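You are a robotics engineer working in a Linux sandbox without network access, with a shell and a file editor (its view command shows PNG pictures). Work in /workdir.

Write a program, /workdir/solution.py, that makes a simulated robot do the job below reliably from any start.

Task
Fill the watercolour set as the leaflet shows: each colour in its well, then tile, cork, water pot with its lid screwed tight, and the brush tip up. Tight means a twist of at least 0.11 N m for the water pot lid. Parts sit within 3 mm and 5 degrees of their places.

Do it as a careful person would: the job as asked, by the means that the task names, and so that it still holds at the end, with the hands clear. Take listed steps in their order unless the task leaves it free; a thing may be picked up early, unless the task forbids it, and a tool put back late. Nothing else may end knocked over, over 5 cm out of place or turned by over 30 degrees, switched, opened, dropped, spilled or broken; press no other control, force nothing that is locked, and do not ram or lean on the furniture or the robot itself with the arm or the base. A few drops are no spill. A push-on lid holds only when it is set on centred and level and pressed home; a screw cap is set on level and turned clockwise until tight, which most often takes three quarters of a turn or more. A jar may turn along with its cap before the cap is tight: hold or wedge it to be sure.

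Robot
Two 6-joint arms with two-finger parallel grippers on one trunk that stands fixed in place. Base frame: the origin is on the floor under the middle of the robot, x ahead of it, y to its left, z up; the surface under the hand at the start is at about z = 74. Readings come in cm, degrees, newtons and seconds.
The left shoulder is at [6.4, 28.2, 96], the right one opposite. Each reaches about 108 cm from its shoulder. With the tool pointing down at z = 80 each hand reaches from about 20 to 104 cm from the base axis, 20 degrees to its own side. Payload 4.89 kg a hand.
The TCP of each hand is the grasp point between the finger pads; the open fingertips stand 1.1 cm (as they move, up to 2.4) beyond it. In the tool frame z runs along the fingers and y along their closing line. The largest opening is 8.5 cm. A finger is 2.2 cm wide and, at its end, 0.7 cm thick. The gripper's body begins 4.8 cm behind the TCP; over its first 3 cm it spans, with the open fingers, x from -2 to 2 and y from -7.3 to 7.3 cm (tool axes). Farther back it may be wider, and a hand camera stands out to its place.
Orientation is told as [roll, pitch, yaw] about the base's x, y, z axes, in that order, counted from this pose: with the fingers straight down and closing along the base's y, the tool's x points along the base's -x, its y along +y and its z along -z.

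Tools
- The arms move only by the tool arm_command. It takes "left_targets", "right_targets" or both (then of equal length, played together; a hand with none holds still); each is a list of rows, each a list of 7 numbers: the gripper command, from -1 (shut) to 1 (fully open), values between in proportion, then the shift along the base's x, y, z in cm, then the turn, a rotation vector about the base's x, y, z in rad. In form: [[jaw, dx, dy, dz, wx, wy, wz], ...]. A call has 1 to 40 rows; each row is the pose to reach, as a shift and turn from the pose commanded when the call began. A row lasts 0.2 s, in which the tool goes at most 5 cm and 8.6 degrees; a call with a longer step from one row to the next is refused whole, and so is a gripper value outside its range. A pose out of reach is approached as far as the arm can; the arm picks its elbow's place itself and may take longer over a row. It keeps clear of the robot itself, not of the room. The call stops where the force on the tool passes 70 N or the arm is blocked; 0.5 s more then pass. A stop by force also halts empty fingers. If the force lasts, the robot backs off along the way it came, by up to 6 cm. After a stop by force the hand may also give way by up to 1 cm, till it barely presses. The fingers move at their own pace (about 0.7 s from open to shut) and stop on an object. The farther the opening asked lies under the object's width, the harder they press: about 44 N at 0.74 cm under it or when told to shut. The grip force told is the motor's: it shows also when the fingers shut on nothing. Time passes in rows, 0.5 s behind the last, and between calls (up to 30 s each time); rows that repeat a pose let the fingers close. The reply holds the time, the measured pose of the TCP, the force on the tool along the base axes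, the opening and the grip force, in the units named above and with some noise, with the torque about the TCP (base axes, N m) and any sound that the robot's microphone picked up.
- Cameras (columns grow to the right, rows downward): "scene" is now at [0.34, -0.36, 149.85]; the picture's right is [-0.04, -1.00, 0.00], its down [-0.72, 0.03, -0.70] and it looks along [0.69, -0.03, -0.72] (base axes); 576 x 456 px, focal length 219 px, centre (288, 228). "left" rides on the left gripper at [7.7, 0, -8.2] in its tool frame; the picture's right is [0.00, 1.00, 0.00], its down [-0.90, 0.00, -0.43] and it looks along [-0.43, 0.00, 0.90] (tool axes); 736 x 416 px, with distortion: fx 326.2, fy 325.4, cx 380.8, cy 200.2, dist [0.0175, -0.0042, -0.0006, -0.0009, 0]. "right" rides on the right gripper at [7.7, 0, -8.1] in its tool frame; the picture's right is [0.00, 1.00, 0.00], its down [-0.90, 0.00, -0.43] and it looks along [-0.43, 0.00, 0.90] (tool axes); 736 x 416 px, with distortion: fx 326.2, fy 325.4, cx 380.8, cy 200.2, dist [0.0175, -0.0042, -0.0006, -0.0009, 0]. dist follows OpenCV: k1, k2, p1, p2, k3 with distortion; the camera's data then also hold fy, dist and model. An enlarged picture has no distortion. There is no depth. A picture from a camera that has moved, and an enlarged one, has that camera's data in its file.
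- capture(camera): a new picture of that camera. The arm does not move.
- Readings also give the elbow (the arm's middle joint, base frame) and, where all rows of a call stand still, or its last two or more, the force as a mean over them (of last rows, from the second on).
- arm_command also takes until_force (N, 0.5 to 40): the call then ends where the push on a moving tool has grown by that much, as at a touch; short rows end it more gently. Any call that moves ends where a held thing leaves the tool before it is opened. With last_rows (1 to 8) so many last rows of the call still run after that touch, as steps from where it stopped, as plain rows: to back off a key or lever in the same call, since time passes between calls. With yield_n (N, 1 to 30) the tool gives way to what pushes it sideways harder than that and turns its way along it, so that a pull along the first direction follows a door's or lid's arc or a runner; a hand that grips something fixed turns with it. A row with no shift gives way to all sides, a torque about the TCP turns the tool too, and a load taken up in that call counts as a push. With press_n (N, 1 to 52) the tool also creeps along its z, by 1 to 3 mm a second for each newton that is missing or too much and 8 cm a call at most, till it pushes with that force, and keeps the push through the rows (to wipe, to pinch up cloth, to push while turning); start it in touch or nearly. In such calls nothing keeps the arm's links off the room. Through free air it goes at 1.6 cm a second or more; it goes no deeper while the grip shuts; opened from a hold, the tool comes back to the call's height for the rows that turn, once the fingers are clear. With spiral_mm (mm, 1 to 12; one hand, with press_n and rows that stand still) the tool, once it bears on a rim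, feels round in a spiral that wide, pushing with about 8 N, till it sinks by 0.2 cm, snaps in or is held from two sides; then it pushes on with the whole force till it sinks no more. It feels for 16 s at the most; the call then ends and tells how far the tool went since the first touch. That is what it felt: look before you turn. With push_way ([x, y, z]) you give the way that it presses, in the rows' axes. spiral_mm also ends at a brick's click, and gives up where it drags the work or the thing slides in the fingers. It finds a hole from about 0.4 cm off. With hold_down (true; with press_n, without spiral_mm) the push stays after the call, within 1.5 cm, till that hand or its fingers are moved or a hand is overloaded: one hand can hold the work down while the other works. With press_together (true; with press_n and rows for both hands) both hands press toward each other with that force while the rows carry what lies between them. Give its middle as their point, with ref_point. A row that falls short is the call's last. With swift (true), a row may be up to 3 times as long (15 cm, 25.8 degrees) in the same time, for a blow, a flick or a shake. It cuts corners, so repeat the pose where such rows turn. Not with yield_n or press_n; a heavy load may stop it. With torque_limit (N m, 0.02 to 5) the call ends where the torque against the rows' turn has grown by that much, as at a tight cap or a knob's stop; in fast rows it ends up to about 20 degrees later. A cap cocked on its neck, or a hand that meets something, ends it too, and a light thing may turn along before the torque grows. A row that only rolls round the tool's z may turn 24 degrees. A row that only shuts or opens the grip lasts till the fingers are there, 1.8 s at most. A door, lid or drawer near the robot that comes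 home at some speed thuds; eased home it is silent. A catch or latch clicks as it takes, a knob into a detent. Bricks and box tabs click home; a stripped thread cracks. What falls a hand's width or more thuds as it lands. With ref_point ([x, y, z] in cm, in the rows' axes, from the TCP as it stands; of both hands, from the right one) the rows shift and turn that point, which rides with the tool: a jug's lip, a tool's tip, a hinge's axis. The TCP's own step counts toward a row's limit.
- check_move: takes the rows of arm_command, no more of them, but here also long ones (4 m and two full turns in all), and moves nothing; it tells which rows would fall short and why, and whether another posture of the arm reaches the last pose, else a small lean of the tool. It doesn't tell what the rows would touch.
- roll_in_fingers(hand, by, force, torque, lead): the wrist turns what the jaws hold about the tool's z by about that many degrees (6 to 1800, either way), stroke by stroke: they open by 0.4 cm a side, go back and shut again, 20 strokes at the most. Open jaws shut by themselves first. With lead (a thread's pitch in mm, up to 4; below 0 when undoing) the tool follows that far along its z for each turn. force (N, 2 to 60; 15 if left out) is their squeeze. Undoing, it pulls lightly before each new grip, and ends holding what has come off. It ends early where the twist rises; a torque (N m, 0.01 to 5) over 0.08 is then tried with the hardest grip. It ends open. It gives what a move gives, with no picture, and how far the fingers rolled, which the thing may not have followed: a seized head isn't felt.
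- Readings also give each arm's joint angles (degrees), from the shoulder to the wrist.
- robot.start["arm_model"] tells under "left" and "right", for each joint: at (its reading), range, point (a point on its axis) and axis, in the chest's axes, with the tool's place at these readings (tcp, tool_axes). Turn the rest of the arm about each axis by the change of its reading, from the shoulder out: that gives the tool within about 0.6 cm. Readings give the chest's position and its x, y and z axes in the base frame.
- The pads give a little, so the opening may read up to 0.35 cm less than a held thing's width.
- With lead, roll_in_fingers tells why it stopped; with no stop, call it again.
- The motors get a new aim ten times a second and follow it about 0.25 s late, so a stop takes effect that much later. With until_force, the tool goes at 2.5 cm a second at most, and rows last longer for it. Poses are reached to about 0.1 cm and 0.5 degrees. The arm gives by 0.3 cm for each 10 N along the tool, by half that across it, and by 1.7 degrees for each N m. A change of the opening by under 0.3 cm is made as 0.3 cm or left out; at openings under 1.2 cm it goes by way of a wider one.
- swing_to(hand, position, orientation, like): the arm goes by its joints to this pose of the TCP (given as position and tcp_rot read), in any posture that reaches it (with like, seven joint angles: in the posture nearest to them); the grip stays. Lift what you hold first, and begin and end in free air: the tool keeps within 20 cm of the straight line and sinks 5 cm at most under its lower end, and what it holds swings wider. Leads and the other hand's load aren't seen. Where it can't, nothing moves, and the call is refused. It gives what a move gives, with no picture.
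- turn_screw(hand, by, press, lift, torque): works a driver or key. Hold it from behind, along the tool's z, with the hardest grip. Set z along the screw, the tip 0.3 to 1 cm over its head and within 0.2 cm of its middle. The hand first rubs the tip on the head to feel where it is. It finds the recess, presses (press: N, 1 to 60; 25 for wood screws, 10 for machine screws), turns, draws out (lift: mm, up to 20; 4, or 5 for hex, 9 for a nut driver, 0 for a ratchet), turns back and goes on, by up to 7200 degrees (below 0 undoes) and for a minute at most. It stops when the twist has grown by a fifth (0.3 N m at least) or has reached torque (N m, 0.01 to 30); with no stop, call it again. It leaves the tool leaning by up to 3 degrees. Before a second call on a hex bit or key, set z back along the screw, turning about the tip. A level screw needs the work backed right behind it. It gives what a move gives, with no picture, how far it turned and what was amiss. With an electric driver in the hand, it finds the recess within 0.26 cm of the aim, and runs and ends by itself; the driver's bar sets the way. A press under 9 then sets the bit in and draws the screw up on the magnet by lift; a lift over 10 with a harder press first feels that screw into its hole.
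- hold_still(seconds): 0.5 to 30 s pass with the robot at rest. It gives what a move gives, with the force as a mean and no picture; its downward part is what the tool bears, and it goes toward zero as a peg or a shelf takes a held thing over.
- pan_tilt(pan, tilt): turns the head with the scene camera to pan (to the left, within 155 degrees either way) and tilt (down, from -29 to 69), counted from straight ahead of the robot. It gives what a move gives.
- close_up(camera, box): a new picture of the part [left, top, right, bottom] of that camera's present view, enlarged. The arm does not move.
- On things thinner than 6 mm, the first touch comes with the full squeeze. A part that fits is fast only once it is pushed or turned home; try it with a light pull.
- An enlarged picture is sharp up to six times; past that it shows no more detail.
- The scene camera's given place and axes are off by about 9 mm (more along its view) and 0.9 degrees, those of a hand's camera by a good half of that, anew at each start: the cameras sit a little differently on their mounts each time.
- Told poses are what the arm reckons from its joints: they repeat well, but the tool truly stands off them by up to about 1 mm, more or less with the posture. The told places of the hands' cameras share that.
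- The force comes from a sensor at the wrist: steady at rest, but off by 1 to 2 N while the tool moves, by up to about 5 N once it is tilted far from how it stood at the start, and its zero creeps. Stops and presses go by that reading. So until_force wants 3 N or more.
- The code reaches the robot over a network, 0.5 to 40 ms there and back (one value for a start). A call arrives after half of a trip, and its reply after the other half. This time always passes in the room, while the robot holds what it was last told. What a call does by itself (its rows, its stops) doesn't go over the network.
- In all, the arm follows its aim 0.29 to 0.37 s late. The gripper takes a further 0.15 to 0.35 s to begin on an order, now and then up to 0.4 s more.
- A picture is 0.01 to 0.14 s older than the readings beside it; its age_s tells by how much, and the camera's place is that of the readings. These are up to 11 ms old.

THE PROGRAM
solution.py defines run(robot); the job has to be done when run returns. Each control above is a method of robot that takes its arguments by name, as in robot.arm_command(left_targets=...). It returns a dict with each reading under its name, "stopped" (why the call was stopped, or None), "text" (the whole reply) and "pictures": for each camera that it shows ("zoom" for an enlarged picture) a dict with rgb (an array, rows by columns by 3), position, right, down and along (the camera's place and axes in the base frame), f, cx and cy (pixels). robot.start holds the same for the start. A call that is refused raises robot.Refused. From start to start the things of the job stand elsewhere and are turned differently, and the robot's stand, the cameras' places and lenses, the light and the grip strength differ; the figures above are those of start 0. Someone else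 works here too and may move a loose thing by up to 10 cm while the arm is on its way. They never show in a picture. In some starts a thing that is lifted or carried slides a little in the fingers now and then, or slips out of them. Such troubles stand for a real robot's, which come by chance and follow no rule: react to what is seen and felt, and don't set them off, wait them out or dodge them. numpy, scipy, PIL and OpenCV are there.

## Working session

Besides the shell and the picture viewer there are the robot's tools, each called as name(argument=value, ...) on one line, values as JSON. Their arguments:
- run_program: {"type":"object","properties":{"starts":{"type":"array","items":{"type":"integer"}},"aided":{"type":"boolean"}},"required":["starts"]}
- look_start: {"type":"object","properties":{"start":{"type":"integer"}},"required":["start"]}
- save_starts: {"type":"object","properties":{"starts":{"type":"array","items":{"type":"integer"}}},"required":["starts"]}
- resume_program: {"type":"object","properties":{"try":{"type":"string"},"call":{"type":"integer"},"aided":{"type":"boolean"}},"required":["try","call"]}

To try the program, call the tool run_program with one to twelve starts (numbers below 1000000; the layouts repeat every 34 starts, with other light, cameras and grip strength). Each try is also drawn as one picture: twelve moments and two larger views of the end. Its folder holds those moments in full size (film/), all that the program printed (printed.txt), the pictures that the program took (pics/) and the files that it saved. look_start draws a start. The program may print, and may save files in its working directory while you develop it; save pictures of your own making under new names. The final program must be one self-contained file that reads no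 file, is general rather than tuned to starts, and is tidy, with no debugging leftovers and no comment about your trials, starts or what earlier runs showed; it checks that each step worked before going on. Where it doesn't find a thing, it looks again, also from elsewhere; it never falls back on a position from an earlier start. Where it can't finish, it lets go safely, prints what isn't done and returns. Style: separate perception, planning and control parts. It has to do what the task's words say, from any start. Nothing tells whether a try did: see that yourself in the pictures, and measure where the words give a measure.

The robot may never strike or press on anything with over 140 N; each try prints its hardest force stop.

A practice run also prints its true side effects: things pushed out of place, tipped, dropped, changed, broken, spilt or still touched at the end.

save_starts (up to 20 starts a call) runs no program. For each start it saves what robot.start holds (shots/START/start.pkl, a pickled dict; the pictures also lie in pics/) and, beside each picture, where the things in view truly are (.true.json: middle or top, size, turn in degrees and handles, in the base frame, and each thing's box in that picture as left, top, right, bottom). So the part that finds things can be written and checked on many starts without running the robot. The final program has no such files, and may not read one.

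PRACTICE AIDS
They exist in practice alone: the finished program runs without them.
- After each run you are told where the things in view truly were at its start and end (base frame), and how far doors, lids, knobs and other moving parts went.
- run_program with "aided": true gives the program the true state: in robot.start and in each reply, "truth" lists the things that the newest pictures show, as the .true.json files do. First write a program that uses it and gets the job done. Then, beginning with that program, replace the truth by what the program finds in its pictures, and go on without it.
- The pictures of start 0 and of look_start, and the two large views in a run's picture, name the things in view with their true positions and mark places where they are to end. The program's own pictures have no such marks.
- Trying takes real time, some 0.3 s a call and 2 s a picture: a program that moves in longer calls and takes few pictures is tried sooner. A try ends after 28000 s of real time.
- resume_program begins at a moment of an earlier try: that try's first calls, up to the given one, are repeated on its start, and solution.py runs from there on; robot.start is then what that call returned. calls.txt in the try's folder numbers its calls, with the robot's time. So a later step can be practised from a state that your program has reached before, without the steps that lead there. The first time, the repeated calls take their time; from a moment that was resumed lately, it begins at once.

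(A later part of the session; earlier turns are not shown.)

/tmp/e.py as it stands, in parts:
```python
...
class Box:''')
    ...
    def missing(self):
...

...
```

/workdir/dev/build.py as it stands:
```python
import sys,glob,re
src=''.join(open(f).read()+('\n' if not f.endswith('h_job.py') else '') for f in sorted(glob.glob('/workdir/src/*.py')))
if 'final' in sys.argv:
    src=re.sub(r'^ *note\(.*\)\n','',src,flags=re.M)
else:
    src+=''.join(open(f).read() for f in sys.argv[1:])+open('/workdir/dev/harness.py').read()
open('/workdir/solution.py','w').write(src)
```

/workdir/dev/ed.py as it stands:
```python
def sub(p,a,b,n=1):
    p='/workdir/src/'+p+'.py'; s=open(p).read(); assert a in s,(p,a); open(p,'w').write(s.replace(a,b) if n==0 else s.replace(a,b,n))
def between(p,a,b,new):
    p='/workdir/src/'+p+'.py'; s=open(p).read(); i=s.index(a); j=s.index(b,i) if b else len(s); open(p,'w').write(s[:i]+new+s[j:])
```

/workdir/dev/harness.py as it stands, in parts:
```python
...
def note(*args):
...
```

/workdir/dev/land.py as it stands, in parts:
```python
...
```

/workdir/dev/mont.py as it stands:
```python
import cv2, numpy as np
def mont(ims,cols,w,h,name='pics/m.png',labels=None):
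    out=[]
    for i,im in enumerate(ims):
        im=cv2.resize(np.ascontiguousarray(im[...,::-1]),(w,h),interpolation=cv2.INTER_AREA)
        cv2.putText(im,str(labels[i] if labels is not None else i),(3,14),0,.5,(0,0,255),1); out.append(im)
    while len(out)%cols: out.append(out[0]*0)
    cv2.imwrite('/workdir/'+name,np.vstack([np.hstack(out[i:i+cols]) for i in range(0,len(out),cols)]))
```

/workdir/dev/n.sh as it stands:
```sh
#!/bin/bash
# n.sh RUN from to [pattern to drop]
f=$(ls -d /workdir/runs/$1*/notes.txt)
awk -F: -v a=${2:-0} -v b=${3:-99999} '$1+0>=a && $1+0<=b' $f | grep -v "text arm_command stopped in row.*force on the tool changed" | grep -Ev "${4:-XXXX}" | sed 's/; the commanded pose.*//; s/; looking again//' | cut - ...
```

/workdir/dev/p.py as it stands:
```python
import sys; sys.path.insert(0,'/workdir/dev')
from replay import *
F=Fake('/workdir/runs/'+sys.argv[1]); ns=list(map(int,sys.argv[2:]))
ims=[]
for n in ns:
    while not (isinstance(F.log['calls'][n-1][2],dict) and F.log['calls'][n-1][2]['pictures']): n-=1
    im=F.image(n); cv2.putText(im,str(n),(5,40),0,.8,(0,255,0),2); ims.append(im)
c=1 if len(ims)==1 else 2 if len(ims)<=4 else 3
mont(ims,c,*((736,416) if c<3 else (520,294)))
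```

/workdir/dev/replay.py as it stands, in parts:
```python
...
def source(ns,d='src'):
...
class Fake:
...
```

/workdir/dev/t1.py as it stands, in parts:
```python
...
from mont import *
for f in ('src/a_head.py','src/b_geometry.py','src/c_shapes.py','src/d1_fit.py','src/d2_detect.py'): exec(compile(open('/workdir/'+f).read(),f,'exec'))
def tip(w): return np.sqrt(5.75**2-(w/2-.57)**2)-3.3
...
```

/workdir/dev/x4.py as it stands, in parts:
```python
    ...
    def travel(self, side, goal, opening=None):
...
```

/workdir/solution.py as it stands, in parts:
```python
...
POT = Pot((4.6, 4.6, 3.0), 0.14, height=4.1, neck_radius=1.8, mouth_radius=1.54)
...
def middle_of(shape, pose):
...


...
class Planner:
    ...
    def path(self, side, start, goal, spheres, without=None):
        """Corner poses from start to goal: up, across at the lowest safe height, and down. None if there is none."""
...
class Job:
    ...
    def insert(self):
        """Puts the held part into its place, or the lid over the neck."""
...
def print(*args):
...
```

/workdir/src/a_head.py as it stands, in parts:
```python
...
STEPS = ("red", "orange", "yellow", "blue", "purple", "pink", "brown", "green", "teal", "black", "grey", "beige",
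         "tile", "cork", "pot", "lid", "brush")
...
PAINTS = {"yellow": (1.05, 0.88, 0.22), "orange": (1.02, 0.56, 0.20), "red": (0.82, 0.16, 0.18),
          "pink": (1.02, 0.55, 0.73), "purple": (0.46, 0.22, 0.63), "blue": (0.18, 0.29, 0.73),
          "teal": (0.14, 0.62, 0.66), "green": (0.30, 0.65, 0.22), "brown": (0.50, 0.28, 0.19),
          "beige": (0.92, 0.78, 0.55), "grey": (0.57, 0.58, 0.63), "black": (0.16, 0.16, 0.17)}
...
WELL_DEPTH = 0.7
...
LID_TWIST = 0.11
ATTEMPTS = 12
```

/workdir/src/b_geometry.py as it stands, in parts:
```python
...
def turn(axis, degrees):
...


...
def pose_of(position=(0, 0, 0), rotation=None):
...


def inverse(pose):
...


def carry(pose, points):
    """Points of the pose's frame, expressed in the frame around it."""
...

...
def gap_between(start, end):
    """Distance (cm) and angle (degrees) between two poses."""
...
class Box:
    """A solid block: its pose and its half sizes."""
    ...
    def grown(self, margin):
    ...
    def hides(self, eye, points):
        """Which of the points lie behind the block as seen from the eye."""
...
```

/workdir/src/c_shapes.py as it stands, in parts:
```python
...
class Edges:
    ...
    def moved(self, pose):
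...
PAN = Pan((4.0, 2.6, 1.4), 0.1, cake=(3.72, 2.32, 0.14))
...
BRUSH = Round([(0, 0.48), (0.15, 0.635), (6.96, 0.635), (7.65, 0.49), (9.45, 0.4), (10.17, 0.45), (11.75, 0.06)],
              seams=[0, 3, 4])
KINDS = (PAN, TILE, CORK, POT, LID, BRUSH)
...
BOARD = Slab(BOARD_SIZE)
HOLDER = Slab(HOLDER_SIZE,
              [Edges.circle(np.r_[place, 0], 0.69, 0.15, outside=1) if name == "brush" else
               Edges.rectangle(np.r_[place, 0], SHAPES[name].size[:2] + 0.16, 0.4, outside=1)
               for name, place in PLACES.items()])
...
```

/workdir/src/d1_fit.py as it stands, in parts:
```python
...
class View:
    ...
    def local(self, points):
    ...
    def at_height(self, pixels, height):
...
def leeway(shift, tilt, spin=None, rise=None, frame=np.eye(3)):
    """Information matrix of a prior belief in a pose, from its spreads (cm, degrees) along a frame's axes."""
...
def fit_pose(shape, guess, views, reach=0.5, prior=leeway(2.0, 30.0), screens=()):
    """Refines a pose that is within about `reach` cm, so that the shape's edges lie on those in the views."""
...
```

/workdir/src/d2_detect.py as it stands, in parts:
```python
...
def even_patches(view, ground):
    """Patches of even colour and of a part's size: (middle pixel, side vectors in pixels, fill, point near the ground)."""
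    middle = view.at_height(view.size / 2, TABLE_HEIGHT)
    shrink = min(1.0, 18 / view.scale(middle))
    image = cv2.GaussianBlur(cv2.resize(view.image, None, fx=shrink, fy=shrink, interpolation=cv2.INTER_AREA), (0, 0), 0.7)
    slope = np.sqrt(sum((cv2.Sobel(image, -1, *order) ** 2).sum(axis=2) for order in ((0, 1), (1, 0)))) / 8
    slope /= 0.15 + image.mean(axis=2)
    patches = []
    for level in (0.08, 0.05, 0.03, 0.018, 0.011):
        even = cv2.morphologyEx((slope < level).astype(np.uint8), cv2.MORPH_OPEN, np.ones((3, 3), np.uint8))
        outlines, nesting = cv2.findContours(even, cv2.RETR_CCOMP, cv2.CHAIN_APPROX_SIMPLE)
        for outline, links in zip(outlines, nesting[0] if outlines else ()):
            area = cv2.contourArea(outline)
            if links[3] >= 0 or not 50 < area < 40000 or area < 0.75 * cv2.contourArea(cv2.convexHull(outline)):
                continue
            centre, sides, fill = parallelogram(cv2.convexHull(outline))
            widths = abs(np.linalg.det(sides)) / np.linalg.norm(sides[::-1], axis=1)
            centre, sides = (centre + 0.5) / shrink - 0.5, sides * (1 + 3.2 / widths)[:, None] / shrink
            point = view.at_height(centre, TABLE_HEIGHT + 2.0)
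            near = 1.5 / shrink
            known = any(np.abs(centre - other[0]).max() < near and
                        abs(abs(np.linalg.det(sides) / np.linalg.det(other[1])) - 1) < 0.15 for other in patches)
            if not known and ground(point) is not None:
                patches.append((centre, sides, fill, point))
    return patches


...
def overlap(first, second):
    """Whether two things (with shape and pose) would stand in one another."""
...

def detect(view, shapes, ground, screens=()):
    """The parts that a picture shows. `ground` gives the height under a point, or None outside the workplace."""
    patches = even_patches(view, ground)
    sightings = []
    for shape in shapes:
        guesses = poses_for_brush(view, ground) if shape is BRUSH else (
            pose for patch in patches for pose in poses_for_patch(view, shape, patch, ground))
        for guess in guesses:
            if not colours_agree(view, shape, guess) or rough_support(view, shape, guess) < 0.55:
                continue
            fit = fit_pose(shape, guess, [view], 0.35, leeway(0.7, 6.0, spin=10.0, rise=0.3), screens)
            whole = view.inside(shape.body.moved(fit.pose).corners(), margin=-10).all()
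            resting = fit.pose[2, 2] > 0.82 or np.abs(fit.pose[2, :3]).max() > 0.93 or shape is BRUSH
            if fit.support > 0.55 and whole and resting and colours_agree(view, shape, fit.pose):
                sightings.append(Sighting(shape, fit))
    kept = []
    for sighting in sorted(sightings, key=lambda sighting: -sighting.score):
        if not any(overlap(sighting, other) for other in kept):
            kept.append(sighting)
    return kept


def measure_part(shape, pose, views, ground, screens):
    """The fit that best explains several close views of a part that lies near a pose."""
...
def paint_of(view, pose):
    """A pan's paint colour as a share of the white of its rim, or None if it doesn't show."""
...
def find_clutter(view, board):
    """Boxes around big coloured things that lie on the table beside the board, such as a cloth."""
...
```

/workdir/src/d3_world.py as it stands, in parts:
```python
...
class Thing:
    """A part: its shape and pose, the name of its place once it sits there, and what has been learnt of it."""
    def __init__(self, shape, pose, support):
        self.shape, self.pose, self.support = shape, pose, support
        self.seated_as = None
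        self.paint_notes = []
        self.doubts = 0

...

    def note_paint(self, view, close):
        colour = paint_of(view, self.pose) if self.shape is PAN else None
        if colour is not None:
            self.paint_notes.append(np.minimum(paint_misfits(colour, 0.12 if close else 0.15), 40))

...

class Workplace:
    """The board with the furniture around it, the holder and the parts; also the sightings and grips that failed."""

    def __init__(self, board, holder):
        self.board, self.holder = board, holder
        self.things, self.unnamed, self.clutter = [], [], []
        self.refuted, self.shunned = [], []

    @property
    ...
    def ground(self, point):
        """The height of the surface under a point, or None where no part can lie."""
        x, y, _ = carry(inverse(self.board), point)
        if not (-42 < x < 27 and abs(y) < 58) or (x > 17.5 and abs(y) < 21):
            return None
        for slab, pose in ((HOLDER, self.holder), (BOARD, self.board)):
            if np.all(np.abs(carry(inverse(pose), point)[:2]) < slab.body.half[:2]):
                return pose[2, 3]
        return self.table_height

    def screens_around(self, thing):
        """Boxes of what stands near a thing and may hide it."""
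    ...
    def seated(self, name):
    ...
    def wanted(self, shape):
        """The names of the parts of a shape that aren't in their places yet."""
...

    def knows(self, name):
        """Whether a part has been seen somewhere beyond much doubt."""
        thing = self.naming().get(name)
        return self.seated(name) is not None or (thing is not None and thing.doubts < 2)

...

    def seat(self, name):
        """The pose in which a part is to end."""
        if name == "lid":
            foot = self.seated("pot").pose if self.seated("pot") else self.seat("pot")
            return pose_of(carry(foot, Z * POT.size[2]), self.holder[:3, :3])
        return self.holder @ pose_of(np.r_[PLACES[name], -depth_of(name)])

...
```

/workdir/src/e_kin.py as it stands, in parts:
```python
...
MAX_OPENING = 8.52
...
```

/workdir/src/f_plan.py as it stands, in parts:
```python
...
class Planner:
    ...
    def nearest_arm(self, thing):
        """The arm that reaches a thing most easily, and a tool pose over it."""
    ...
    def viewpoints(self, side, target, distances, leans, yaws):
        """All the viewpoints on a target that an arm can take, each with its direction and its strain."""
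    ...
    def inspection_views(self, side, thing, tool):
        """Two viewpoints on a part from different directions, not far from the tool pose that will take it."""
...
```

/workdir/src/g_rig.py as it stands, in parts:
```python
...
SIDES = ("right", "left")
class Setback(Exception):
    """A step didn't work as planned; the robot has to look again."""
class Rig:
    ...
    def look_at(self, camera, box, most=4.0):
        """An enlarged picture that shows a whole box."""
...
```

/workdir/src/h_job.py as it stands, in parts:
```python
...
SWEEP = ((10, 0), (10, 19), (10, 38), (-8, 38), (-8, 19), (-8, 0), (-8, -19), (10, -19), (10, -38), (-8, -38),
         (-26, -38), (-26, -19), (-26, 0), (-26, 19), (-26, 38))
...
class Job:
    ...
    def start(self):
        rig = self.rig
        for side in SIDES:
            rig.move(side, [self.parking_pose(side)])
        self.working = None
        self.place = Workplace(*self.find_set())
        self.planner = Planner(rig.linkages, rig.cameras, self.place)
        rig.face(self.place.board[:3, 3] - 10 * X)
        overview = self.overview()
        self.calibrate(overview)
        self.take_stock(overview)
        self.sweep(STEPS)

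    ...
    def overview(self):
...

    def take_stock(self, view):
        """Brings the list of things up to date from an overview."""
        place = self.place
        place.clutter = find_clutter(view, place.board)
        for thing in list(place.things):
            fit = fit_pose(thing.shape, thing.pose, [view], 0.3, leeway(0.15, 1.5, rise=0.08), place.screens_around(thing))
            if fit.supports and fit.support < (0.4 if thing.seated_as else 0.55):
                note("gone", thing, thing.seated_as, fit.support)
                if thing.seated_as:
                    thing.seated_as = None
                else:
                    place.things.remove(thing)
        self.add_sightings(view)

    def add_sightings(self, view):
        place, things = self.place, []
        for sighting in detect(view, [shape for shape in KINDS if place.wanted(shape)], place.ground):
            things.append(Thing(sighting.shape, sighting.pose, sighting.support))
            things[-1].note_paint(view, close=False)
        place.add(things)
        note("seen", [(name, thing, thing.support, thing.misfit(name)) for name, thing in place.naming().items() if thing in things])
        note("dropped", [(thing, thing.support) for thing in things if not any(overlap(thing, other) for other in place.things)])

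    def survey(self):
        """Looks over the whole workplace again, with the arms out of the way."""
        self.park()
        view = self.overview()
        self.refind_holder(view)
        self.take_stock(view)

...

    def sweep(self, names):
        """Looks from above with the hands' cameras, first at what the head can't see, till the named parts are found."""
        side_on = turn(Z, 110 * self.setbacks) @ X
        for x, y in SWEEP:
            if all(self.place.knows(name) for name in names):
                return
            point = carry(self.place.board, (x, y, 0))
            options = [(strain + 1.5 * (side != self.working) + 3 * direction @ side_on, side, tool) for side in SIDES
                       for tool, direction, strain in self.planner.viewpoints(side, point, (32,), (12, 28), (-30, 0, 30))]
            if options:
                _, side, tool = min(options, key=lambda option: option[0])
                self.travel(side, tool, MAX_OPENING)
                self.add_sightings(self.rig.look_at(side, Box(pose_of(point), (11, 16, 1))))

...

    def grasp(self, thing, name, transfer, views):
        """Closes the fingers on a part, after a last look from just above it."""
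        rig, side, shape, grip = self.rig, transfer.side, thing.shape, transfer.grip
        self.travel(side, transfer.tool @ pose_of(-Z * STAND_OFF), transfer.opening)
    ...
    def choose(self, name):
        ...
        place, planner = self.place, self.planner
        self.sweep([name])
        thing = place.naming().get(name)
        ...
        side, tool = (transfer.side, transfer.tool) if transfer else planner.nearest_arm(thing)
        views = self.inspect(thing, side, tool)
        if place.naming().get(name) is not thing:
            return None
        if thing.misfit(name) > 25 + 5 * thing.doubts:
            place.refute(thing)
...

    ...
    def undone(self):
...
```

View /workdir/pics/m.png

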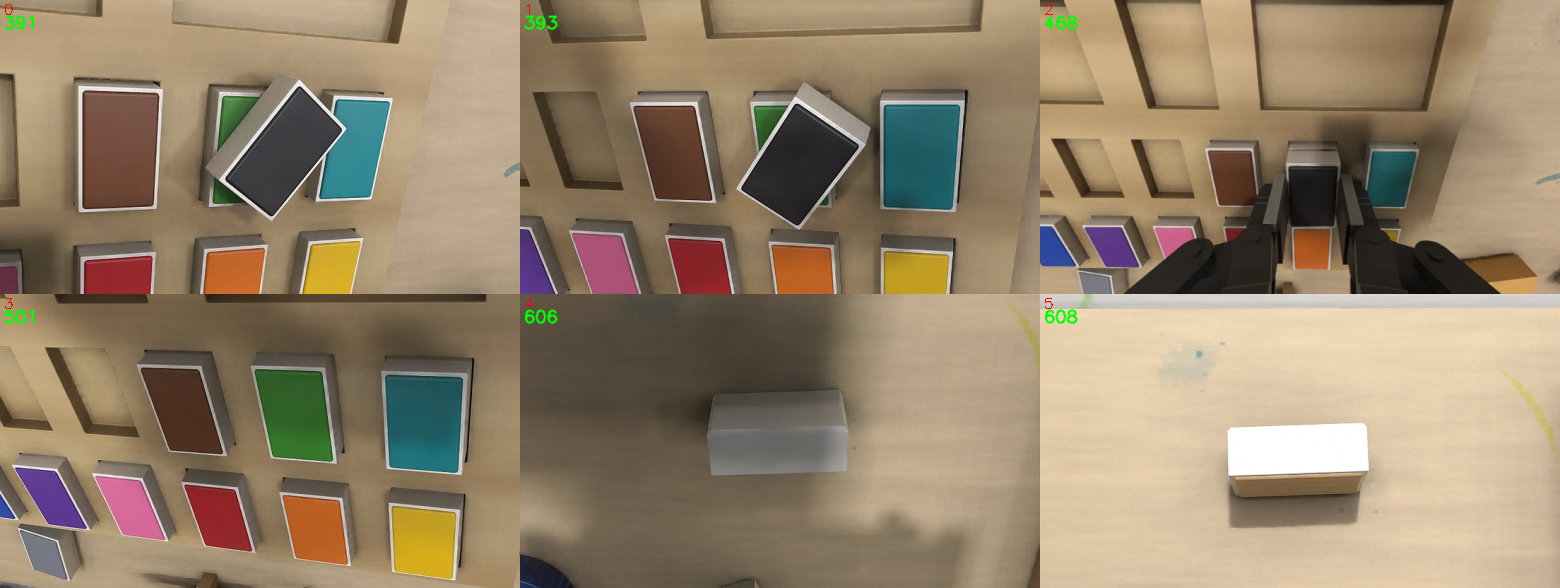

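```bash
cd /workdir && python3 - <<'EOF'
exec(open('/workdir/dev/ed.py').read())
# --- things
between('d3_world','''    def note_paint(self, view, close):''','''class Workplace:''','''    def upright(self):
        return self.pose[2, 2] > 0.75

    def note_paint(self, view, close):
        """Notes how badly each paint explains a picture. Paint seen from the side says little; a sure note that
        gainsays the earlier ones replaces them."""
        colour = paint_of(view, self.pose) if self.shape is PAN else None
        if colour is None:
            return
        if not self.upright():
            self.paint_hint = np.minimum(paint_misfits(colour, 0.35), 12)
            return
        misfits, earlier = np.minimum(paint_misfits(colour, 0.12 if close else 0.15), 40), self.paint_misfits()
        if close and (earlier + misfits).min() > earlier.min() + misfits.min() + 20:
            self.paint_notes = []
        self.paint_notes.append(misfits)

    def paint_misfits(self):
        return np.mean(self.paint_notes, axis=0) if self.paint_notes else self.paint_hint

    def misfit(self, name):
        """How badly the named paint explains what was seen."""
        return self.paint_misfits()[list(PAINTS).index(name)] if name in PAINTS else 0.0

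    def distrust(self):
        """How likely it is that a mere pattern of edges was taken for a part."""
        toppled = self.shape is not BRUSH and not self.upright()
        return 5 * self.doubts + 30 * max(0, 0.9 - self.support) + 3 * toppled

    def certain(self):
        return self.support > (0.95 if self.doubts else 0.68 if self.upright() or self.shape is BRUSH else 0.8)


''')
sub('d3_world','''        self.paint_notes = []
        self.doubts = 0''','''        self.paint_notes, self.paint_hint = [], np.full(len(PAINTS), 8.0)
        self.doubts = 0''')
sub('d3_world','''        for slab, pose in ((HOLDER, self.holder), (BOARD, self.board)):''','''        tops = [thing.pose[2, 3] + thing.shape.height for thing in self.things if thing.seated_as and thing.shape is not BRUSH
                and np.all(np.abs(carry(inverse(thing.pose), point)[:2]) < thing.shape.body.half[:2] + 0.9)]
        if tops:
            return max(tops)
        for slab, pose in ((HOLDER, self.holder), (BOARD, self.board)):''')
between('d3_world','''    def knows(self, name):''','''    def seat(self, name):''','''    def missing(self, names):
        """Those of the named parts that haven't been seen anywhere beyond much doubt."""
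        naming = self.naming()
        return [name for name in names if not self.seated(name) and not (name in naming and naming[name].certain())]

    def add(self, things):
        """Takes in newly seen things. No more are named than the set has parts; the others are kept in reserve."""
        known = self.things + self.unnamed
        for thing in things:
            thing.doubts = sum(other.shape is thing.shape and overlap(thing, other) for other in self.refuted)
            same = [other for other in known if other.shape is thing.shape and not other.seated_as and overlap(thing, other)]
            if all(thing.support > other.support + 0.05 for other in same):
                known = [other for other in known if other not in same] + [thing]
        self.things = known
        likeliest = list(self.naming().values())
        self.things = [thing for thing in known if thing.seated_as or thing in likeliest]
        self.unnamed = [thing for thing in known if thing not in self.things]

    def refute(self, thing):
        """Forgets a thing that a close look didn't bear out, and remembers where that was."""
        self.things.remove(thing)
        self.refuted.append(thing)
        self.add([])

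    def support_of(self, thing, view):
        """How well a picture bears out that a thing is where it was; 1 if it doesn't show that spot."""
        fit = fit_pose(thing.shape, thing.pose, [view], 0.3, leeway(0.15, 1.5, rise=0.08), self.screens_around(thing))
        return fit.support if fit.supports else 1.0

    def is_seated(self, shape, pose):
        """Whether a shape at a pose is one of the parts that are in their places already."""
        return any(thing.seated_as and thing.shape is shape and gap_between(thing.pose, pose)[0] < 0.8 for thing in self.things)

''')
# --- detection
sub('d2_detect','''def detect(view, shapes, ground, screens=()):
    """The parts that a picture shows. `ground` gives the height under a point, or None outside the workplace."""
    patches = even_patches(view, ground)
''','''def shows_top(view, pixel, box):
    """Whether a pixel looks at the top of a level box."""
    point = view.at_height(pixel, box.pose[2, 3] + box.half[2])
    return np.all(np.abs(box.local(point)[:2]) < box.half[:2])


def detect(view, shapes, ground, screens=(), explained=()):
    """The parts that a picture shows, apart from the boxes that are explained already.

    `ground` gives the height under a point, or None outside the workplace.
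    """
    patches = [patch for patch in even_patches(view, ground) if not any(shows_top(view, patch[0], box) for box in explained)]
''')
sub('d2_detect','''            if not known and ground(point) is not None:
                patches.append((centre, sides, fill, point))''','''            floor = None if known else ground(point)
            if floor is not None:
                patches.append((centre, sides, fill, view.at_height(centre, floor + 1.4)))''')
# --- job
between('h_job','''    def take_stock(self, view):''','''    def survey(self):''','''    def take_stock(self, view):
        """Brings the list of things up to date from an overview. Seated parts are doubted only at the end,
        as till then a part that has slipped may lie over them."""
        place, finished = self.place, not self.undone()
        place.clutter, place.unnamed = find_clutter(view, place.board), []
        for thing in list(place.things):
            if not thing.seated_as and place.support_of(thing, view) < 0.55:
                note("gone", thing)
                place.things.remove(thing)
            elif finished and place.support_of(thing, view) < 0.4:
                note("gone", thing, thing.seated_as)
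                thing.seated_as = None
        self.add_sightings(view)

    def add_sightings(self, view):
        place, things = self.place, []
        explained = [thing.shape.body.moved(thing.pose) for thing in place.things
                     if thing.seated_as and place.support_of(thing, view) > 0.6]
        for sighting in detect(view, [shape for shape in KINDS if place.wanted(shape)], place.ground, explained=explained):
            things.append(Thing(sighting.shape, sighting.pose, sighting.support))
            things[-1].note_paint(view, close=False)
        place.add(things)
        note("seen", [(name, thing, thing.support, thing.misfit(name)) for name, thing in place.naming().items() if thing in things])
        note("dropped", [(thing, thing.support) for thing in things if thing in place.unnamed], "explained", len(explained), sum(bool(t.seated_as) for t in place.things))

''')
between('h_job','''    def sweep(self, names):''','''    def grasp(self''','''    def look_down(self, point):
        """Looks for parts around a point with a hand's camera, after each setback from another side."""
        side_on = turn(Z, 110 * self.setbacks) @ X
        options = [(strain + 1.5 * (side != self.working) + 3 * direction @ side_on, side, tool) for side in SIDES
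                   for tool, direction, strain in self.planner.viewpoints(side, point, (32,), (12, 28), (-30, 0, 30))]
        if options:
            _, side, tool = min(options, key=lambda option: option[0])
            self.travel(side, tool, MAX_OPENING)
            self.add_sightings(self.rig.look_at(side, Box(pose_of(point), (11, 16, 1))))

    def search(self, names):
        """Looks closely at doubtful sightings, and over the whole workplace, till the named parts are found."""
        place = self.place
        spots = [place.holder[:3, 3]] + [carry(place.board, (x, y, 0)) for x, y in SWEEP]
        while spots and place.missing(names):
            doubtful = [thing for name, thing in place.naming().items() if name in place.missing(names) and thing.doubts < 2]
            if doubtful:
                self.inspect(doubtful[0], *self.planner.nearest_arm(doubtful[0]))
            else:
                self.look_down(spots.pop(0))

    # Taking a part

    def inspect(self, thing, side, tool):
        """Measures a part from two directions; tells the pictures that it used, or None if the part isn't there."""
        place, views = self.place, []
        for viewpoint in self.planner.inspection_views(side, thing, tool):
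            self.travel(side, viewpoint, MAX_OPENING)
            views.append(self.rig.look_at(side, thing.shape.body.moved(thing.pose).grown(2.2), most=3.0))
        fit = measure_part(thing.shape, thing.pose, views, place.ground, place.screens_around(thing))
        note("inspect", thing, fit.supports, Thing(thing.shape, fit.pose, 0))
        faint = len(fit.supports) < 2 or min(fit.supports) < 0.3 or fit.support < 0.6 - 0.05 * min(thing.doubts, 3)
        if faint or place.is_seated(thing.shape, fit.pose):
            place.refute(thing)
            return None
        thing.pose, thing.support = fit.pose, 1.0
        for view in views:
            thing.note_paint(view, close=True)
        note("colours", sorted((round(thing.misfit(name)), name) for name in PAINTS)[:2])
        return views

''')
sub('h_job','self.sweep(STEPS)','self.search(STEPS)')
sub('h_job','self.sweep([name])','self.search([name])')
sub('h_job','''        views = self.inspect(thing, side, tool)
        if place''','''        views = self.inspect(thing, side, tool)
        if views is None:
            raise Setback("the part isn't where it was seen")
        if place''')
sub('a_head','ATTEMPTS = 12','ATTEMPTS = 16')
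EOF
grep -n "knows\|sweep" src/*.py
```

```text
src/d2_detect.py:14:    """The best level pose of a slab whose middle is within `half` of `centre`, by a sweep over places and headings."""
```

```bash
cd /workdir && python3 - <<'EOF'
exec(open('/workdir/dev/ed.py').read())
sub('d3_world','''            self.paint_hint = np.minimum(paint_misfits(colour, 0.35), 12)
''','''            self.paint_notes, self.paint_hint = [], np.minimum(paint_misfits(colour, 0.35), 12)
''')
sub('d3_world','''        return any(thing.seated_as and thing.shape is shape and gap_between(thing.pose, pose)[0] < 0.8 for thing in self.things)
''','''        return any(np.linalg.norm(middle_of(shape, thing.pose) - middle_of(shape, pose)) < 0.8
                   for thing in self.things if thing.seated_as and thing.shape is shape)
''')
sub('h_job','''                     if thing.seated_as and place.support_of(thing, view) > 0.6]''','''                     if thing.seated_as and thing.shape is not POT and place.support_of(thing, view) > 0.6]''')
EOF
cat > dev/t18.py <<'EOF'
"""offline: overview at a call of run 014 with the old source's state, new source's detection"""
import sys; sys.path.insert(0,'/workdir/dev')
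from replay import *
old={'ECHO':False}; 
exec(compile(open('/workdir/runs/014_start0/solution.py').read(),'old','exec'),old)
new={'ECHO':True}; source(new)
KN=dict(pan='PAN',tile='TILE',cork='CORK',pot='POT',lid='LID',brush='BRUSH')
orig=old['Job'].add_sightings
def hook(self,view):
    n=len(old['_LOG']['calls'])
    if n in (389,406,432,434,443,457,499,590,630,656,762):
        j=new['Job'].__new__(new['Job']); p=j.place=new['Workplace'](self.place.board,self.place.holder)
        for t in self.place.things:
            u=new['Thing'](new[KN[old['_KIND'][id(t.shape)]]],t.pose,t.support); u.seated_as=t.seated_as; u.paint_notes=list(t.paint_notes)
            if 389<=n<=499 and abs(t.pose[0,3]-80.3)<.6 and abs(t.pose[1,3])<.6: continue
            p.things.append(u)
        if 389<=n<=499:
            u=new['Thing'](new['PAN'],p.seat('green'),1); u.seated_as='green'; p.things.append(u)
        print(n); j.add_sightings(view)
    return orig(self,view)
old['Job'].add_sightings=hook
try: old['experiment'](old['_Recorder'](Fake('/workdir/runs/014_start0')))
except End as e: print(e)
EOF
timeout 570 python3 dev/t18.py 2>&1 | grep -v "looking again" | cut -c1-260
```

```text
389
0: seen [[black pan(80.01,0.25,78.79 h145 t3) 0.80 0.58]]
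0: dropped [[pan(84.41,-17.42,79.40 h-177 t20) 0.59] [pan(84.49,3.89,79.41 h180 t22) 0.57] [pan(78.22,3.89,80.07 h-7 t72) 0.66] [pan(79.12,-17.09,79.28 h9 t108) 0.59] [pan(84.49,-45.88,76.71 h25 t70) 0.57] [tile(86.41,-2.96,81.18 h168 t89) 0.57]] explained 8 9
406
0: seen [[black pan(80.03,0.23,78.76 h145 t3) 0.82 0.58]]
0: dropped [[pan(78.69,-4.61,79.74 h-179 t25) 0.66] [pan(84.38,-17.49,79.39 h-178 t20) 0.60] [pan(84.47,3.88,79.42 h180 t22) 0.58] [pan(78.20,3.89,80.08 h-8 t72) 0.64] [pan(79.12,-17.10,79.27 h9 t108) 0.59] [pan(98.96,-12.27,75.23 h-96 t161) 0.57] [tile(86.39,
432
0: seen [[black pan(80.05,0.23,78.75 h145 t3) 0.81 0.57]]
0: dropped [[pan(79.15,-4.73,79.34 h-179 t24) 0.70] [pan(84.47,3.87,79.42 h-180 t22) 0.58] [pan(79.10,-17.11,79.29 h10 t108) 0.59] [pan(74.05,-4.45,79.35 h-5 t101) 0.57]] explained 8 9
434
0: seen [[grey pan(92.80,-18.52,75.72 h165 t1) 0.91 1.06]]
0: dropped [] explained 8 9
443
0: seen [[black pan(79.96,0.31,78.79 h145 t1) 1.00 0.28]]
0: dropped [] explained 8 9
457
0: seen [[black pan(80.11,0.21,78.68 h-36 t2) 0.80 0.60]]
0: dropped [[pan(79.11,-4.70,79.37 h-179 t24) 0.73] [pan(84.36,-17.49,79.40 h-178 t20) 0.60] [pan(92.77,-4.68,75.94 h-91 t23) 0.59] [pan(84.48,3.87,79.42 h-180 t22) 0.57] [pan(78.20,3.89,80.07 h-8 t73) 0.64] [pan(79.11,-17.10,79.28 h9 t108) 0.57]] explained 8 
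499
0: seen []
0: dropped [[pan(79.02,-0.43,79.48 h180 t27) 0.73] [pan(79.15,-4.72,79.35 h-179 t23) 0.70] [pan(84.53,-0.30,79.38 h-180 t22) 0.69] [pan(79.18,-8.96,79.25 h16 t107) 0.83] [pan(84.37,-17.45,79.43 h-177 t20) 0.62] [pan(84.50,3.89,79.41 h179 t22) 0.60] [pan(84.56,
590
0: seen [[beige pan(82.68,-25.95,75.70 h-27 t177) 0.76 8.00]]
0: dropped [[pan(79.07,-4.73,79.41 h-179 t24) 0.73] [pan(84.48,-0.31,79.41 h-179 t22) 0.67] [pan(78.99,-17.48,79.46 h-176 t22) 0.60] [pan(92.68,-6.06,76.01 h-96 t24) 0.59] [pan(84.46,3.87,79.43 h-180 t22) 0.58] [pan(84.33,-13.17,79.52 h-177 t21) 0.58] [pan(78.
630
0: seen [[beige pan(72.92,-30.83,76.57 h91 t85) 0.89 8.00]]
0: dropped [[tile(105.96,-52.93,74.99 h98 t5) 0.75] [pan(84.49,-0.30,79.41 h-179 t22) 0.70] [pan(79.13,-4.71,79.37 h-179 t23) 0.68] [pan(79.02,-17.47,79.44 h-175 t22) 0.61] [pan(77.79,-8.85,78.20 h177 t12) 0.58] [pan(84.32,-13.16,79.54 h-177 t21) 0.58] [pan(84
656
0: seen [[beige pan(73.09,-30.90,76.39 h92 t86) 0.89 8.00]]
0: dropped [[pan(79.12,-4.72,79.37 h-179 t23) 0.72] [pan(84.50,-0.30,79.39 h-179 t22) 0.68] [pan(98.64,-7.03,75.22 h-93 t12) 0.62] [pan(79.00,-17.46,79.46 h-175 t22) 0.62] [pan(84.45,3.87,79.45 h180 t22) 0.58] [pan(84.34,-13.16,79.52 h-177 t21) 0.58] [pan(78.0
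762
0: seen [[beige pan(73.06,-30.89,76.42 h92 t85) 0.89 8.00]]
0: dropped [[pan(79.09,-4.71,79.39 h-179 t24) 0.72] [pan(78.87,-0.42,79.60 h-180 t26) 0.72] [pan(84.51,-0.30,79.39 h-179 t22) 0.70] [pan(79.11,-8.95,79.30 h16 t108) 0.84] [pan(84.48,-8.89,79.42 h-178 t22) 0.64] [pan(78.88,-17.40,79.58 h-175 t23) 0.61] [pan(84.
Giving up: beige doesn't get into its place
Not done: beige, tile, cork, pot, lid, brush
```

```bash
cd /workdir && python3 - <<'EOF'
exec(open('/workdir/dev/ed.py').read())
between('d2_detect','''def shows_top(''','''def detect(''','''def shows_seated(view, pixel, box):
    """Whether a pixel looks at a box that stands in a well."""
    return box.hides(view.eye, view.at_height([pixel], box.pose[2, 3] - box.half[2] + WELL_DEPTH))[0]


''')
between('d2_detect','''def detect(''','''    sightings = []
    for shape in shapes:''','''def detect(view, shapes, ground, screens=(), seated=()):
    """The parts that a picture shows, apart from those whose boxes are given as seated.

    `ground` gives the height under a point, or None outside the workplace.
    """
    patches = [patch for patch in even_patches(view, ground) if not any(shows_seated(view, patch[0], box) for box in seated)]
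''')
between('h_job','''        explained = [thing''','''            things.append(Thing(sighting''','''        seated = [thing.shape.body.moved(thing.pose).grown(0.1) for thing in place.things
                  if thing.seated_as and thing.shape is not POT and place.support_of(thing, view) > 0.6]
        for sighting in detect(view, [shape for shape in KINDS if place.wanted(shape)], place.ground, seated=seated):
''')
sub('h_job','len(explained)','len(seated)')
EOF
timeout 570 python3 dev/t18.py 2>&1 | grep -v "looking again" | cut -c1-260
```

```text
389
0: seen [[black pan(80.01,0.25,78.79 h145 t3) 0.80 0.58]]
0: dropped [[pan(84.49,-45.88,76.71 h25 t70) 0.57] [tile(86.41,-2.96,81.18 h168 t89) 0.57]] explained 8 9
406
0: seen [[black pan(80.03,0.23,78.76 h145 t3) 0.82 0.58]]
0: dropped [[pan(98.96,-12.27,75.23 h-96 t161) 0.57] [tile(86.39,-2.97,81.19 h167 t89) 0.56]] explained 8 9
432
0: seen [[black pan(80.05,0.23,78.75 h145 t3) 0.81 0.57]]
0: dropped [] explained 8 9
434
0: seen [[grey pan(92.80,-18.52,75.72 h165 t1) 0.91 1.06]]
0: dropped [] explained 8 9
443
0: seen [[black pan(79.96,0.31,78.79 h145 t1) 1.00 0.28]]
0: dropped [] explained 8 9
457
0: seen [[black pan(80.11,0.21,78.68 h-36 t2) 0.80 0.60]]
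0: dropped [[pan(92.77,-4.68,75.94 h-91 t23) 0.59]] explained 8 9
499
0: seen []
0: dropped [[pan(98.67,-8.83,75.21 h-94 t13) 0.57]] explained 9 9
590
0: seen [[beige pan(82.68,-25.95,75.70 h-27 t177) 0.76 8.00]]
0: dropped [[pan(92.68,-6.06,76.01 h-96 t24) 0.59]] explained 11 11
630
0: seen [[beige pan(72.92,-30.83,76.57 h91 t85) 0.89 8.00]]
0: dropped [[tile(105.96,-52.93,74.99 h98 t5) 0.75] [pan(77.79,-8.85,78.20 h177 t12) 0.58] [pan(99.89,-54.06,75.28 h-107 t164) 0.56]] explained 11 11
656
0: seen [[beige pan(73.09,-30.90,76.39 h92 t86) 0.89 8.00]]
0: dropped [[pan(98.64,-7.03,75.22 h-93 t12) 0.62]] explained 11 11
762
0: seen [[beige pan(73.06,-30.89,76.42 h92 t85) 0.89 8.00]]
0: dropped [[pan(98.93,-7.55,75.23 h-93 t162) 0.66]] explained 11 11
Giving up: beige doesn't get into its place
Not done: beige, tile, cork, pot, lid, brush
```

```bash
cd /workdir
python3 dev/build.py dev/x4.py && python3 -c "import ast;ast.parse(open('solution.py').read())"
```

```text
(no output)
```

run_program(starts=[0,7])

```text
start 0: the program ran to its end; ended at 1245 s after 727 calls; force stops 0; side effects: none; picture: runs/015_start0/film.png
truly, at the start (base frame, cm): pan holder middle [79.6, -7.0, 76.0], turned -90.0 degrees; yellow paint pan middle [62.3, -22.0, 74.8], turned -135.0 degrees; orange paint pan middle [70.2, 35.3, 74.8], turned 50.0 degrees; red paint pan middle [66.8, -48.8, 74.8], turned 32.0 degrees; pink paint pan middle [56.4, 3.0, 74.8], turned -101.0 degrees; purple paint pan middle [67.7, -41.3, 75.7], turned 174.0 degrees; blue paint pan middle [66.1, 18.1, 75.3], turned 124.0 degrees; teal paint pan middle [81.9, 13.5, 75.7], turned -82.0 degrees; green paint pan middle [74.8, -39.8, 75.7], turned -178.0 degrees; brown paint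 pan middle [80.9, 35.4, 74.8], turned -126.0 degrees; beige paint pan middle [87.3, -47.7, 75.5], turned -53.0 degrees; grey paint pan middle [92.7, -18.5, 75.7], turned 75.0 degrees; black paint pan middle [78.7, 27.1, 75.7], turned 4.0 degrees; mixing tile middle [91.8, 26.0, 75.7], turned -112.0 degrees; cork dabbing block middle [91.7, 14.6, 76.0], turned 14.0 degrees; square water pot middle [82.8, -33.2, 76.9], turned -160.0 degrees
truly, at the end (base frame, cm): pan holder middle [79.7, -6.8, 76.0], turned -90.0 degrees; yellow paint pan middle [86.1, 4.1, 77.2], turned -90.0 degrees; orange paint pan middle [86.1, -0.3, 77.2], turned 90.0 degrees; red paint pan middle [86.1, -4.6, 77.2], turned 90.0 degrees; pink paint pan middle [86.1, -9.0, 77.2], turned -90.0 degrees; purple paint pan middle [86.1, -13.4, 77.2], turned -90.0 degrees; blue paint pan middle [86.1, -17.8, 77.2], turned 90.0 degrees; teal paint pan middle [80.6, 4.2, 77.2], turned -90.0 degrees; green paint pan middle [80.5, -0.2, 77.2], turned -89.0 degrees; brown paint pan middle [80.5, -4.6, 77.2], turned -90.0 degrees; beige paint pan middle [80.5, -9.1, 77.2], turned 90.0 degrees; grey paint pan middle [80.5, -13.4, 77.2], turned 90.0 degrees; black paint pan middle [80.5, -17.8, 77.2], turned 90.0 degrees; mixing tile middle [74.1, 1.4, 77.2], turned 90.0 degrees; cork dabbing block middle [74.1, -7.1, 77.5], turned 90.0 degrees; square water pot middle [74.0, -13.4, 78.4], turned 179.0 degrees
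red: the part has slipped out; looking again
orange: the grip doesn't suit the place; looking again
orange: the part has slipped out
yellow: the part has slipped out; looking again
blue: the part has slipped out; looking again
purple: the part has slipped out; looking again
pink: the part has slipped out; looking again
pink: the hand didn't arrive (stopped in row 11 (right hand): the held thing left the tool; the commanded pose is now the measured one); looking again
brown: the part has slipped out; looking again
green: the part has slipped out; looking again
teal: the part has slipped out; looking again
black: the part has slipped out; looking again
grey: the part has slipped out; looking again
beige: the part has slipped out; looking again
tile: the part has slipped out; looking again
cork: the part has slipped out; looking again
pot: the part has slipped out; looking again
lid: the part has slipped out; looking again
brush: the part has slipped out; looking again
The set is filled.
real 826 cpu 91

start 7: the program ran to its end; ended at 994 s after 586 calls; force stops 0; side effects: none; picture: runs/015_start7/film.png
truly, at the start (base frame, cm): pan holder middle [74.6, -12.0, 76.0], turned -90.0 degrees; yellow paint pan middle [51.1, -26.7, 74.8], turned -129.0 degrees; orange paint pan middle [89.8, 14.2, 75.7], turned -160.0 degrees; red paint pan middle [83.4, -37.8, 75.7], turned -25.0 degrees; pink paint pan middle [61.8, 12.1, 75.4], turned 155.0 degrees; purple paint pan middle [61.2, -44.4, 75.3], turned 25.0 degrees; blue paint pan middle [65.9, 25.9, 75.7], turned -59.0 degrees; teal paint pan middle [77.0, 9.9, 75.7], turned 159.0 degrees; green paint pan middle [69.6, -44.0, 75.7], turned 93.0 degrees; brown paint pan middle [94.6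, 20.5, 75.4], turned -52.0 degrees; beige paint pan middle [61.1, -53.1, 74.8], turned 9.0 degrees; grey paint pan middle [91.4, -31.5, 75.7], turned -20.0 degrees; black paint pan middle [61.4, 19.4, 75.2], turned -176.0 degrees; mixing tile middle [87.1, 26.0, 75.7], turned -101.0 degrees; cork dabbing block middle [88.9, 3.4, 76.0], turned 111.0 degrees; square water pot middle [94.4, -41.7, 76.8], turned 149.0 degrees
truly, at the end (base frame, cm): pan holder middle [74.6, -12.0, 76.0], turned -90.0 degrees; yellow paint pan middle [81.0, -1.0, 77.2], turned -90.0 degrees; orange paint pan middle [81.1, -5.4, 77.2], turned -90.0 degrees; red paint pan middle [81.0, -9.8, 77.2], turned -90.0 degrees; pink paint pan middle [81.0, -14.2, 77.2], turned 90.0 degrees; purple paint pan middle [81.0, -18.6, 77.2], turned 90.0 degrees; blue paint pan middle [81.1, -23.0, 77.2], turned -90.0 degrees; teal paint pan middle [75.4, -1.0, 77.2], turned 90.0 degrees; green paint pan middle [75.5, -5.4, 77.2], turned 90.0 degrees; brown paint pan middle [75.4, -9.8, 77.2], turned -90.0 degrees; beige paint pan middle [61.1, -53.1, 74.8], turned 9.0 degrees; grey paint pan middle [91.4, -31.5, 75.7], turned -20.0 degrees; black paint pan middle [68.9, -5.0, 77.2], turned -62.0 degrees; mixing tile middle [87.1, 26.0, 75.7], turned -101.0 degrees; cork dabbing block middle [88.9, 3.4, 76.0], turned 111.0 degrees; square water pot middle [94.4, -41.7, 76.8], turned 149.0 degrees
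red: the part has slipped out; looking again
orange: the part has slipped out; looking again
yellow: the hand didn't arrive (stopped in row 5 (left hand): the held thing left the tool; the commanded pose is now the measured one); looking again
blue: the part has slipped out; looking again
purple: the part has slipped out; looking again
pink: the part has slipped out; looking again
brown: the part has slipped out; looking again
green: the part has slipped out; looking again
teal: the part has slipped out; looking again
black: the part has slipped out; looking again
black: no grip on the part is free; looking again
black: no grip on the part is free; looking again
black: no grip on the part is free; looking again
black: no grip on the part is free; looking again
black: no grip on the part is free; looking again
black: no grip on the part is free; looking again
black: no grip on the part is free; looking again
black: no grip on the part is free; looking again
black: no grip on the part is free; looking again
black: no grip on the part is free; looking again
black: no grip on the part is free; looking again
black: no grip on the part is free; looking again
black: no grip on the part is free; looking again
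black: no grip on the part is free; looking again
Giving up: black doesn't get into its place
Not done: black, grey, beige, tile, cork, pot, lid, brush
real 757 cpu 238
```

```bash
cd /workdir && W=200 dev/n.sh 015_start7 0 9999 | sed -n '/DROP black/,$p' | head -14 | cut -c1-200; python3 dev/sus.py 015_start0 | grep -v "slipped\|DROP"; W=200 dev/n.sh 015_start0 0 9999 | grep -A4 DROP | grep -E "seen" | cut -c1-150; python3 dev/p.py 015_start7 415 417
```

```text
392: PRINT DROP black 8 20
394: PRINT black: the part has slipped out
404: seen [[black pan(68.39,-4.99,77.81 h-152 t178) 0.85 8.00]]
404: dropped [[tile(88.78,-32.97,78.40 h42 t32) 0.68] [pan(98.34,-42.89,75.52 h112 t20) 0.60] [cork(81.26,1.94,79.41 h-177 t25) 0.56]] explained 9 9
408: inspect pan(68.39,-4.99,77.81 h-152 t178) [0.89 0.95] pan(68.93,-5.09,77.25 h-152 t176)
408: colours [[8 beige] [8 black]]
408: PRINT black: no grip on the part is free
417: seen []
417: dropped [[tile(88.76,-32.83,78.40 h99 t33) 0.78]] explained 9 9
421: inspect pan(68.93,-5.09,77.25 h-152 t176) [0.97 0.89] pan(68.94,-5.08,77.20 h28 t176)
421: colours [[8 beige] [8 black]]
421: PRINT black: no grip on the part is free
430: seen []
430: dropped [[tile(101.40,-57.49,75.63 h106 t14) 0.65] [pan(97.24,-66.03,75.56 h-61 t160) 0.58]] explained 9 9
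== 015_start0
82: PRINT orange: the grip doesn't suit the place; looking again
250: PRINT pink: the hand didn't arrive (stopped in row 11 (right hand): the held thing left the tool
493: spiral {} [-0.30 -0.80 7.70] [0.1 0.6 1.8mm -0.0 0.2 -0.1d]
501: colours [[8 beige] [8 black]]
522: colours [[8 beige] [8 black]]
537: colours [[8 beige] [8 black]]
558: colours [[8 beige] [8 black]]
574: colours [[8 beige] [8 black]]
595: colours [[8 beige] [8 black]]
610: colours [[8 beige] [8 black]]
631: colours [[8 beige] [8 black]]
640: spiral {} [-0.70 -0.10 7.80] [0.5 0.3 10.3mm 0.0 -0.1 -0.0d]
641: spiral {'spiral_mm': 3.0} [0.70 0.40 1.80] [-2.2 1.4 4.2mm -0.5 -0.7 -0.0d]
663: held twist 0.21
670: colours [[8 beige] [8 black]]
692: colours [[8 beige] [8 black]]
706: colours [[8 beige] [8 black]]
715: spiral {} [-1.70 -0.30 1.30] [-0.5 -0.2 8.4mm -0.3 -0.1 0.0d]
716: spiral {'spiral_mm': 3.0} [0.50 2.80 7.30] [-2.9 -0.8 -2.1mm 0.9 -0.5 -3.1d]
727: PRINT The set is filled.
57: seen [[red pan(72.87,-34.89,75.66 h-37 t1) 0.81 0.70]]
95: seen [[orange pan(71.52,25.46,75.87 h155 t2) 0.79 1.06]]
131: seen [[yellow pan(71.67,-11.82,77.86 h154 t3) 0.98 1.40] [blue pan(66.26,18.15,75.27 h-144 t16) 0.93 2.88]]
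168: seen [[blue pan(79.73,-6.94,77.86 h-177 t1) 0.79 1.00]]
204: seen [[purple pan(72.77,-33.83,75.71 h-68 t2) 0.73 1.32]]
240: seen [[pink pan(59.43,1.78,74.81 h-14 t1) 0.84 0.45]]
297: seen [[brown pan(81.11,34.20,75.32 h161 t22) 0.88 1.30]]
334: seen [[green pan(75.00,-39.82,75.64 h-89 t3) 0.72 0.54]]
371: seen [[teal pan(81.87,13.52,75.65 h-172 t1) 0.90 0.43]]
407: seen [[black pan(79.07,0.23,78.82 h155 t3) 0.91 0.59]]
443: seen [[grey pan(92.72,-18.40,75.67 h-15 t1) 0.85 0.50]]
479: seen [[beige pan(82.89,-23.25,75.74 h-176 t2) 0.70 5.63]]
518: seen [[tile tile(85.00,16.55,75.95 h-79 t0) 0.99 0.00]]
554: seen [[cork cork(89.03,11.10,75.97 h-66 t0) 0.92 0.00]]
591: seen [[pot pot(82.67,-33.21,76.61 h110 t0) 0.96 0.00]]
627: seen [[lid lid(77.93,-28.60,75.61 h-13 t0) 0.98 0.00]]
688: seen [[brush brush(83.70,-56.76,75.05 h-76 t90) 0.76 0.00]]
```

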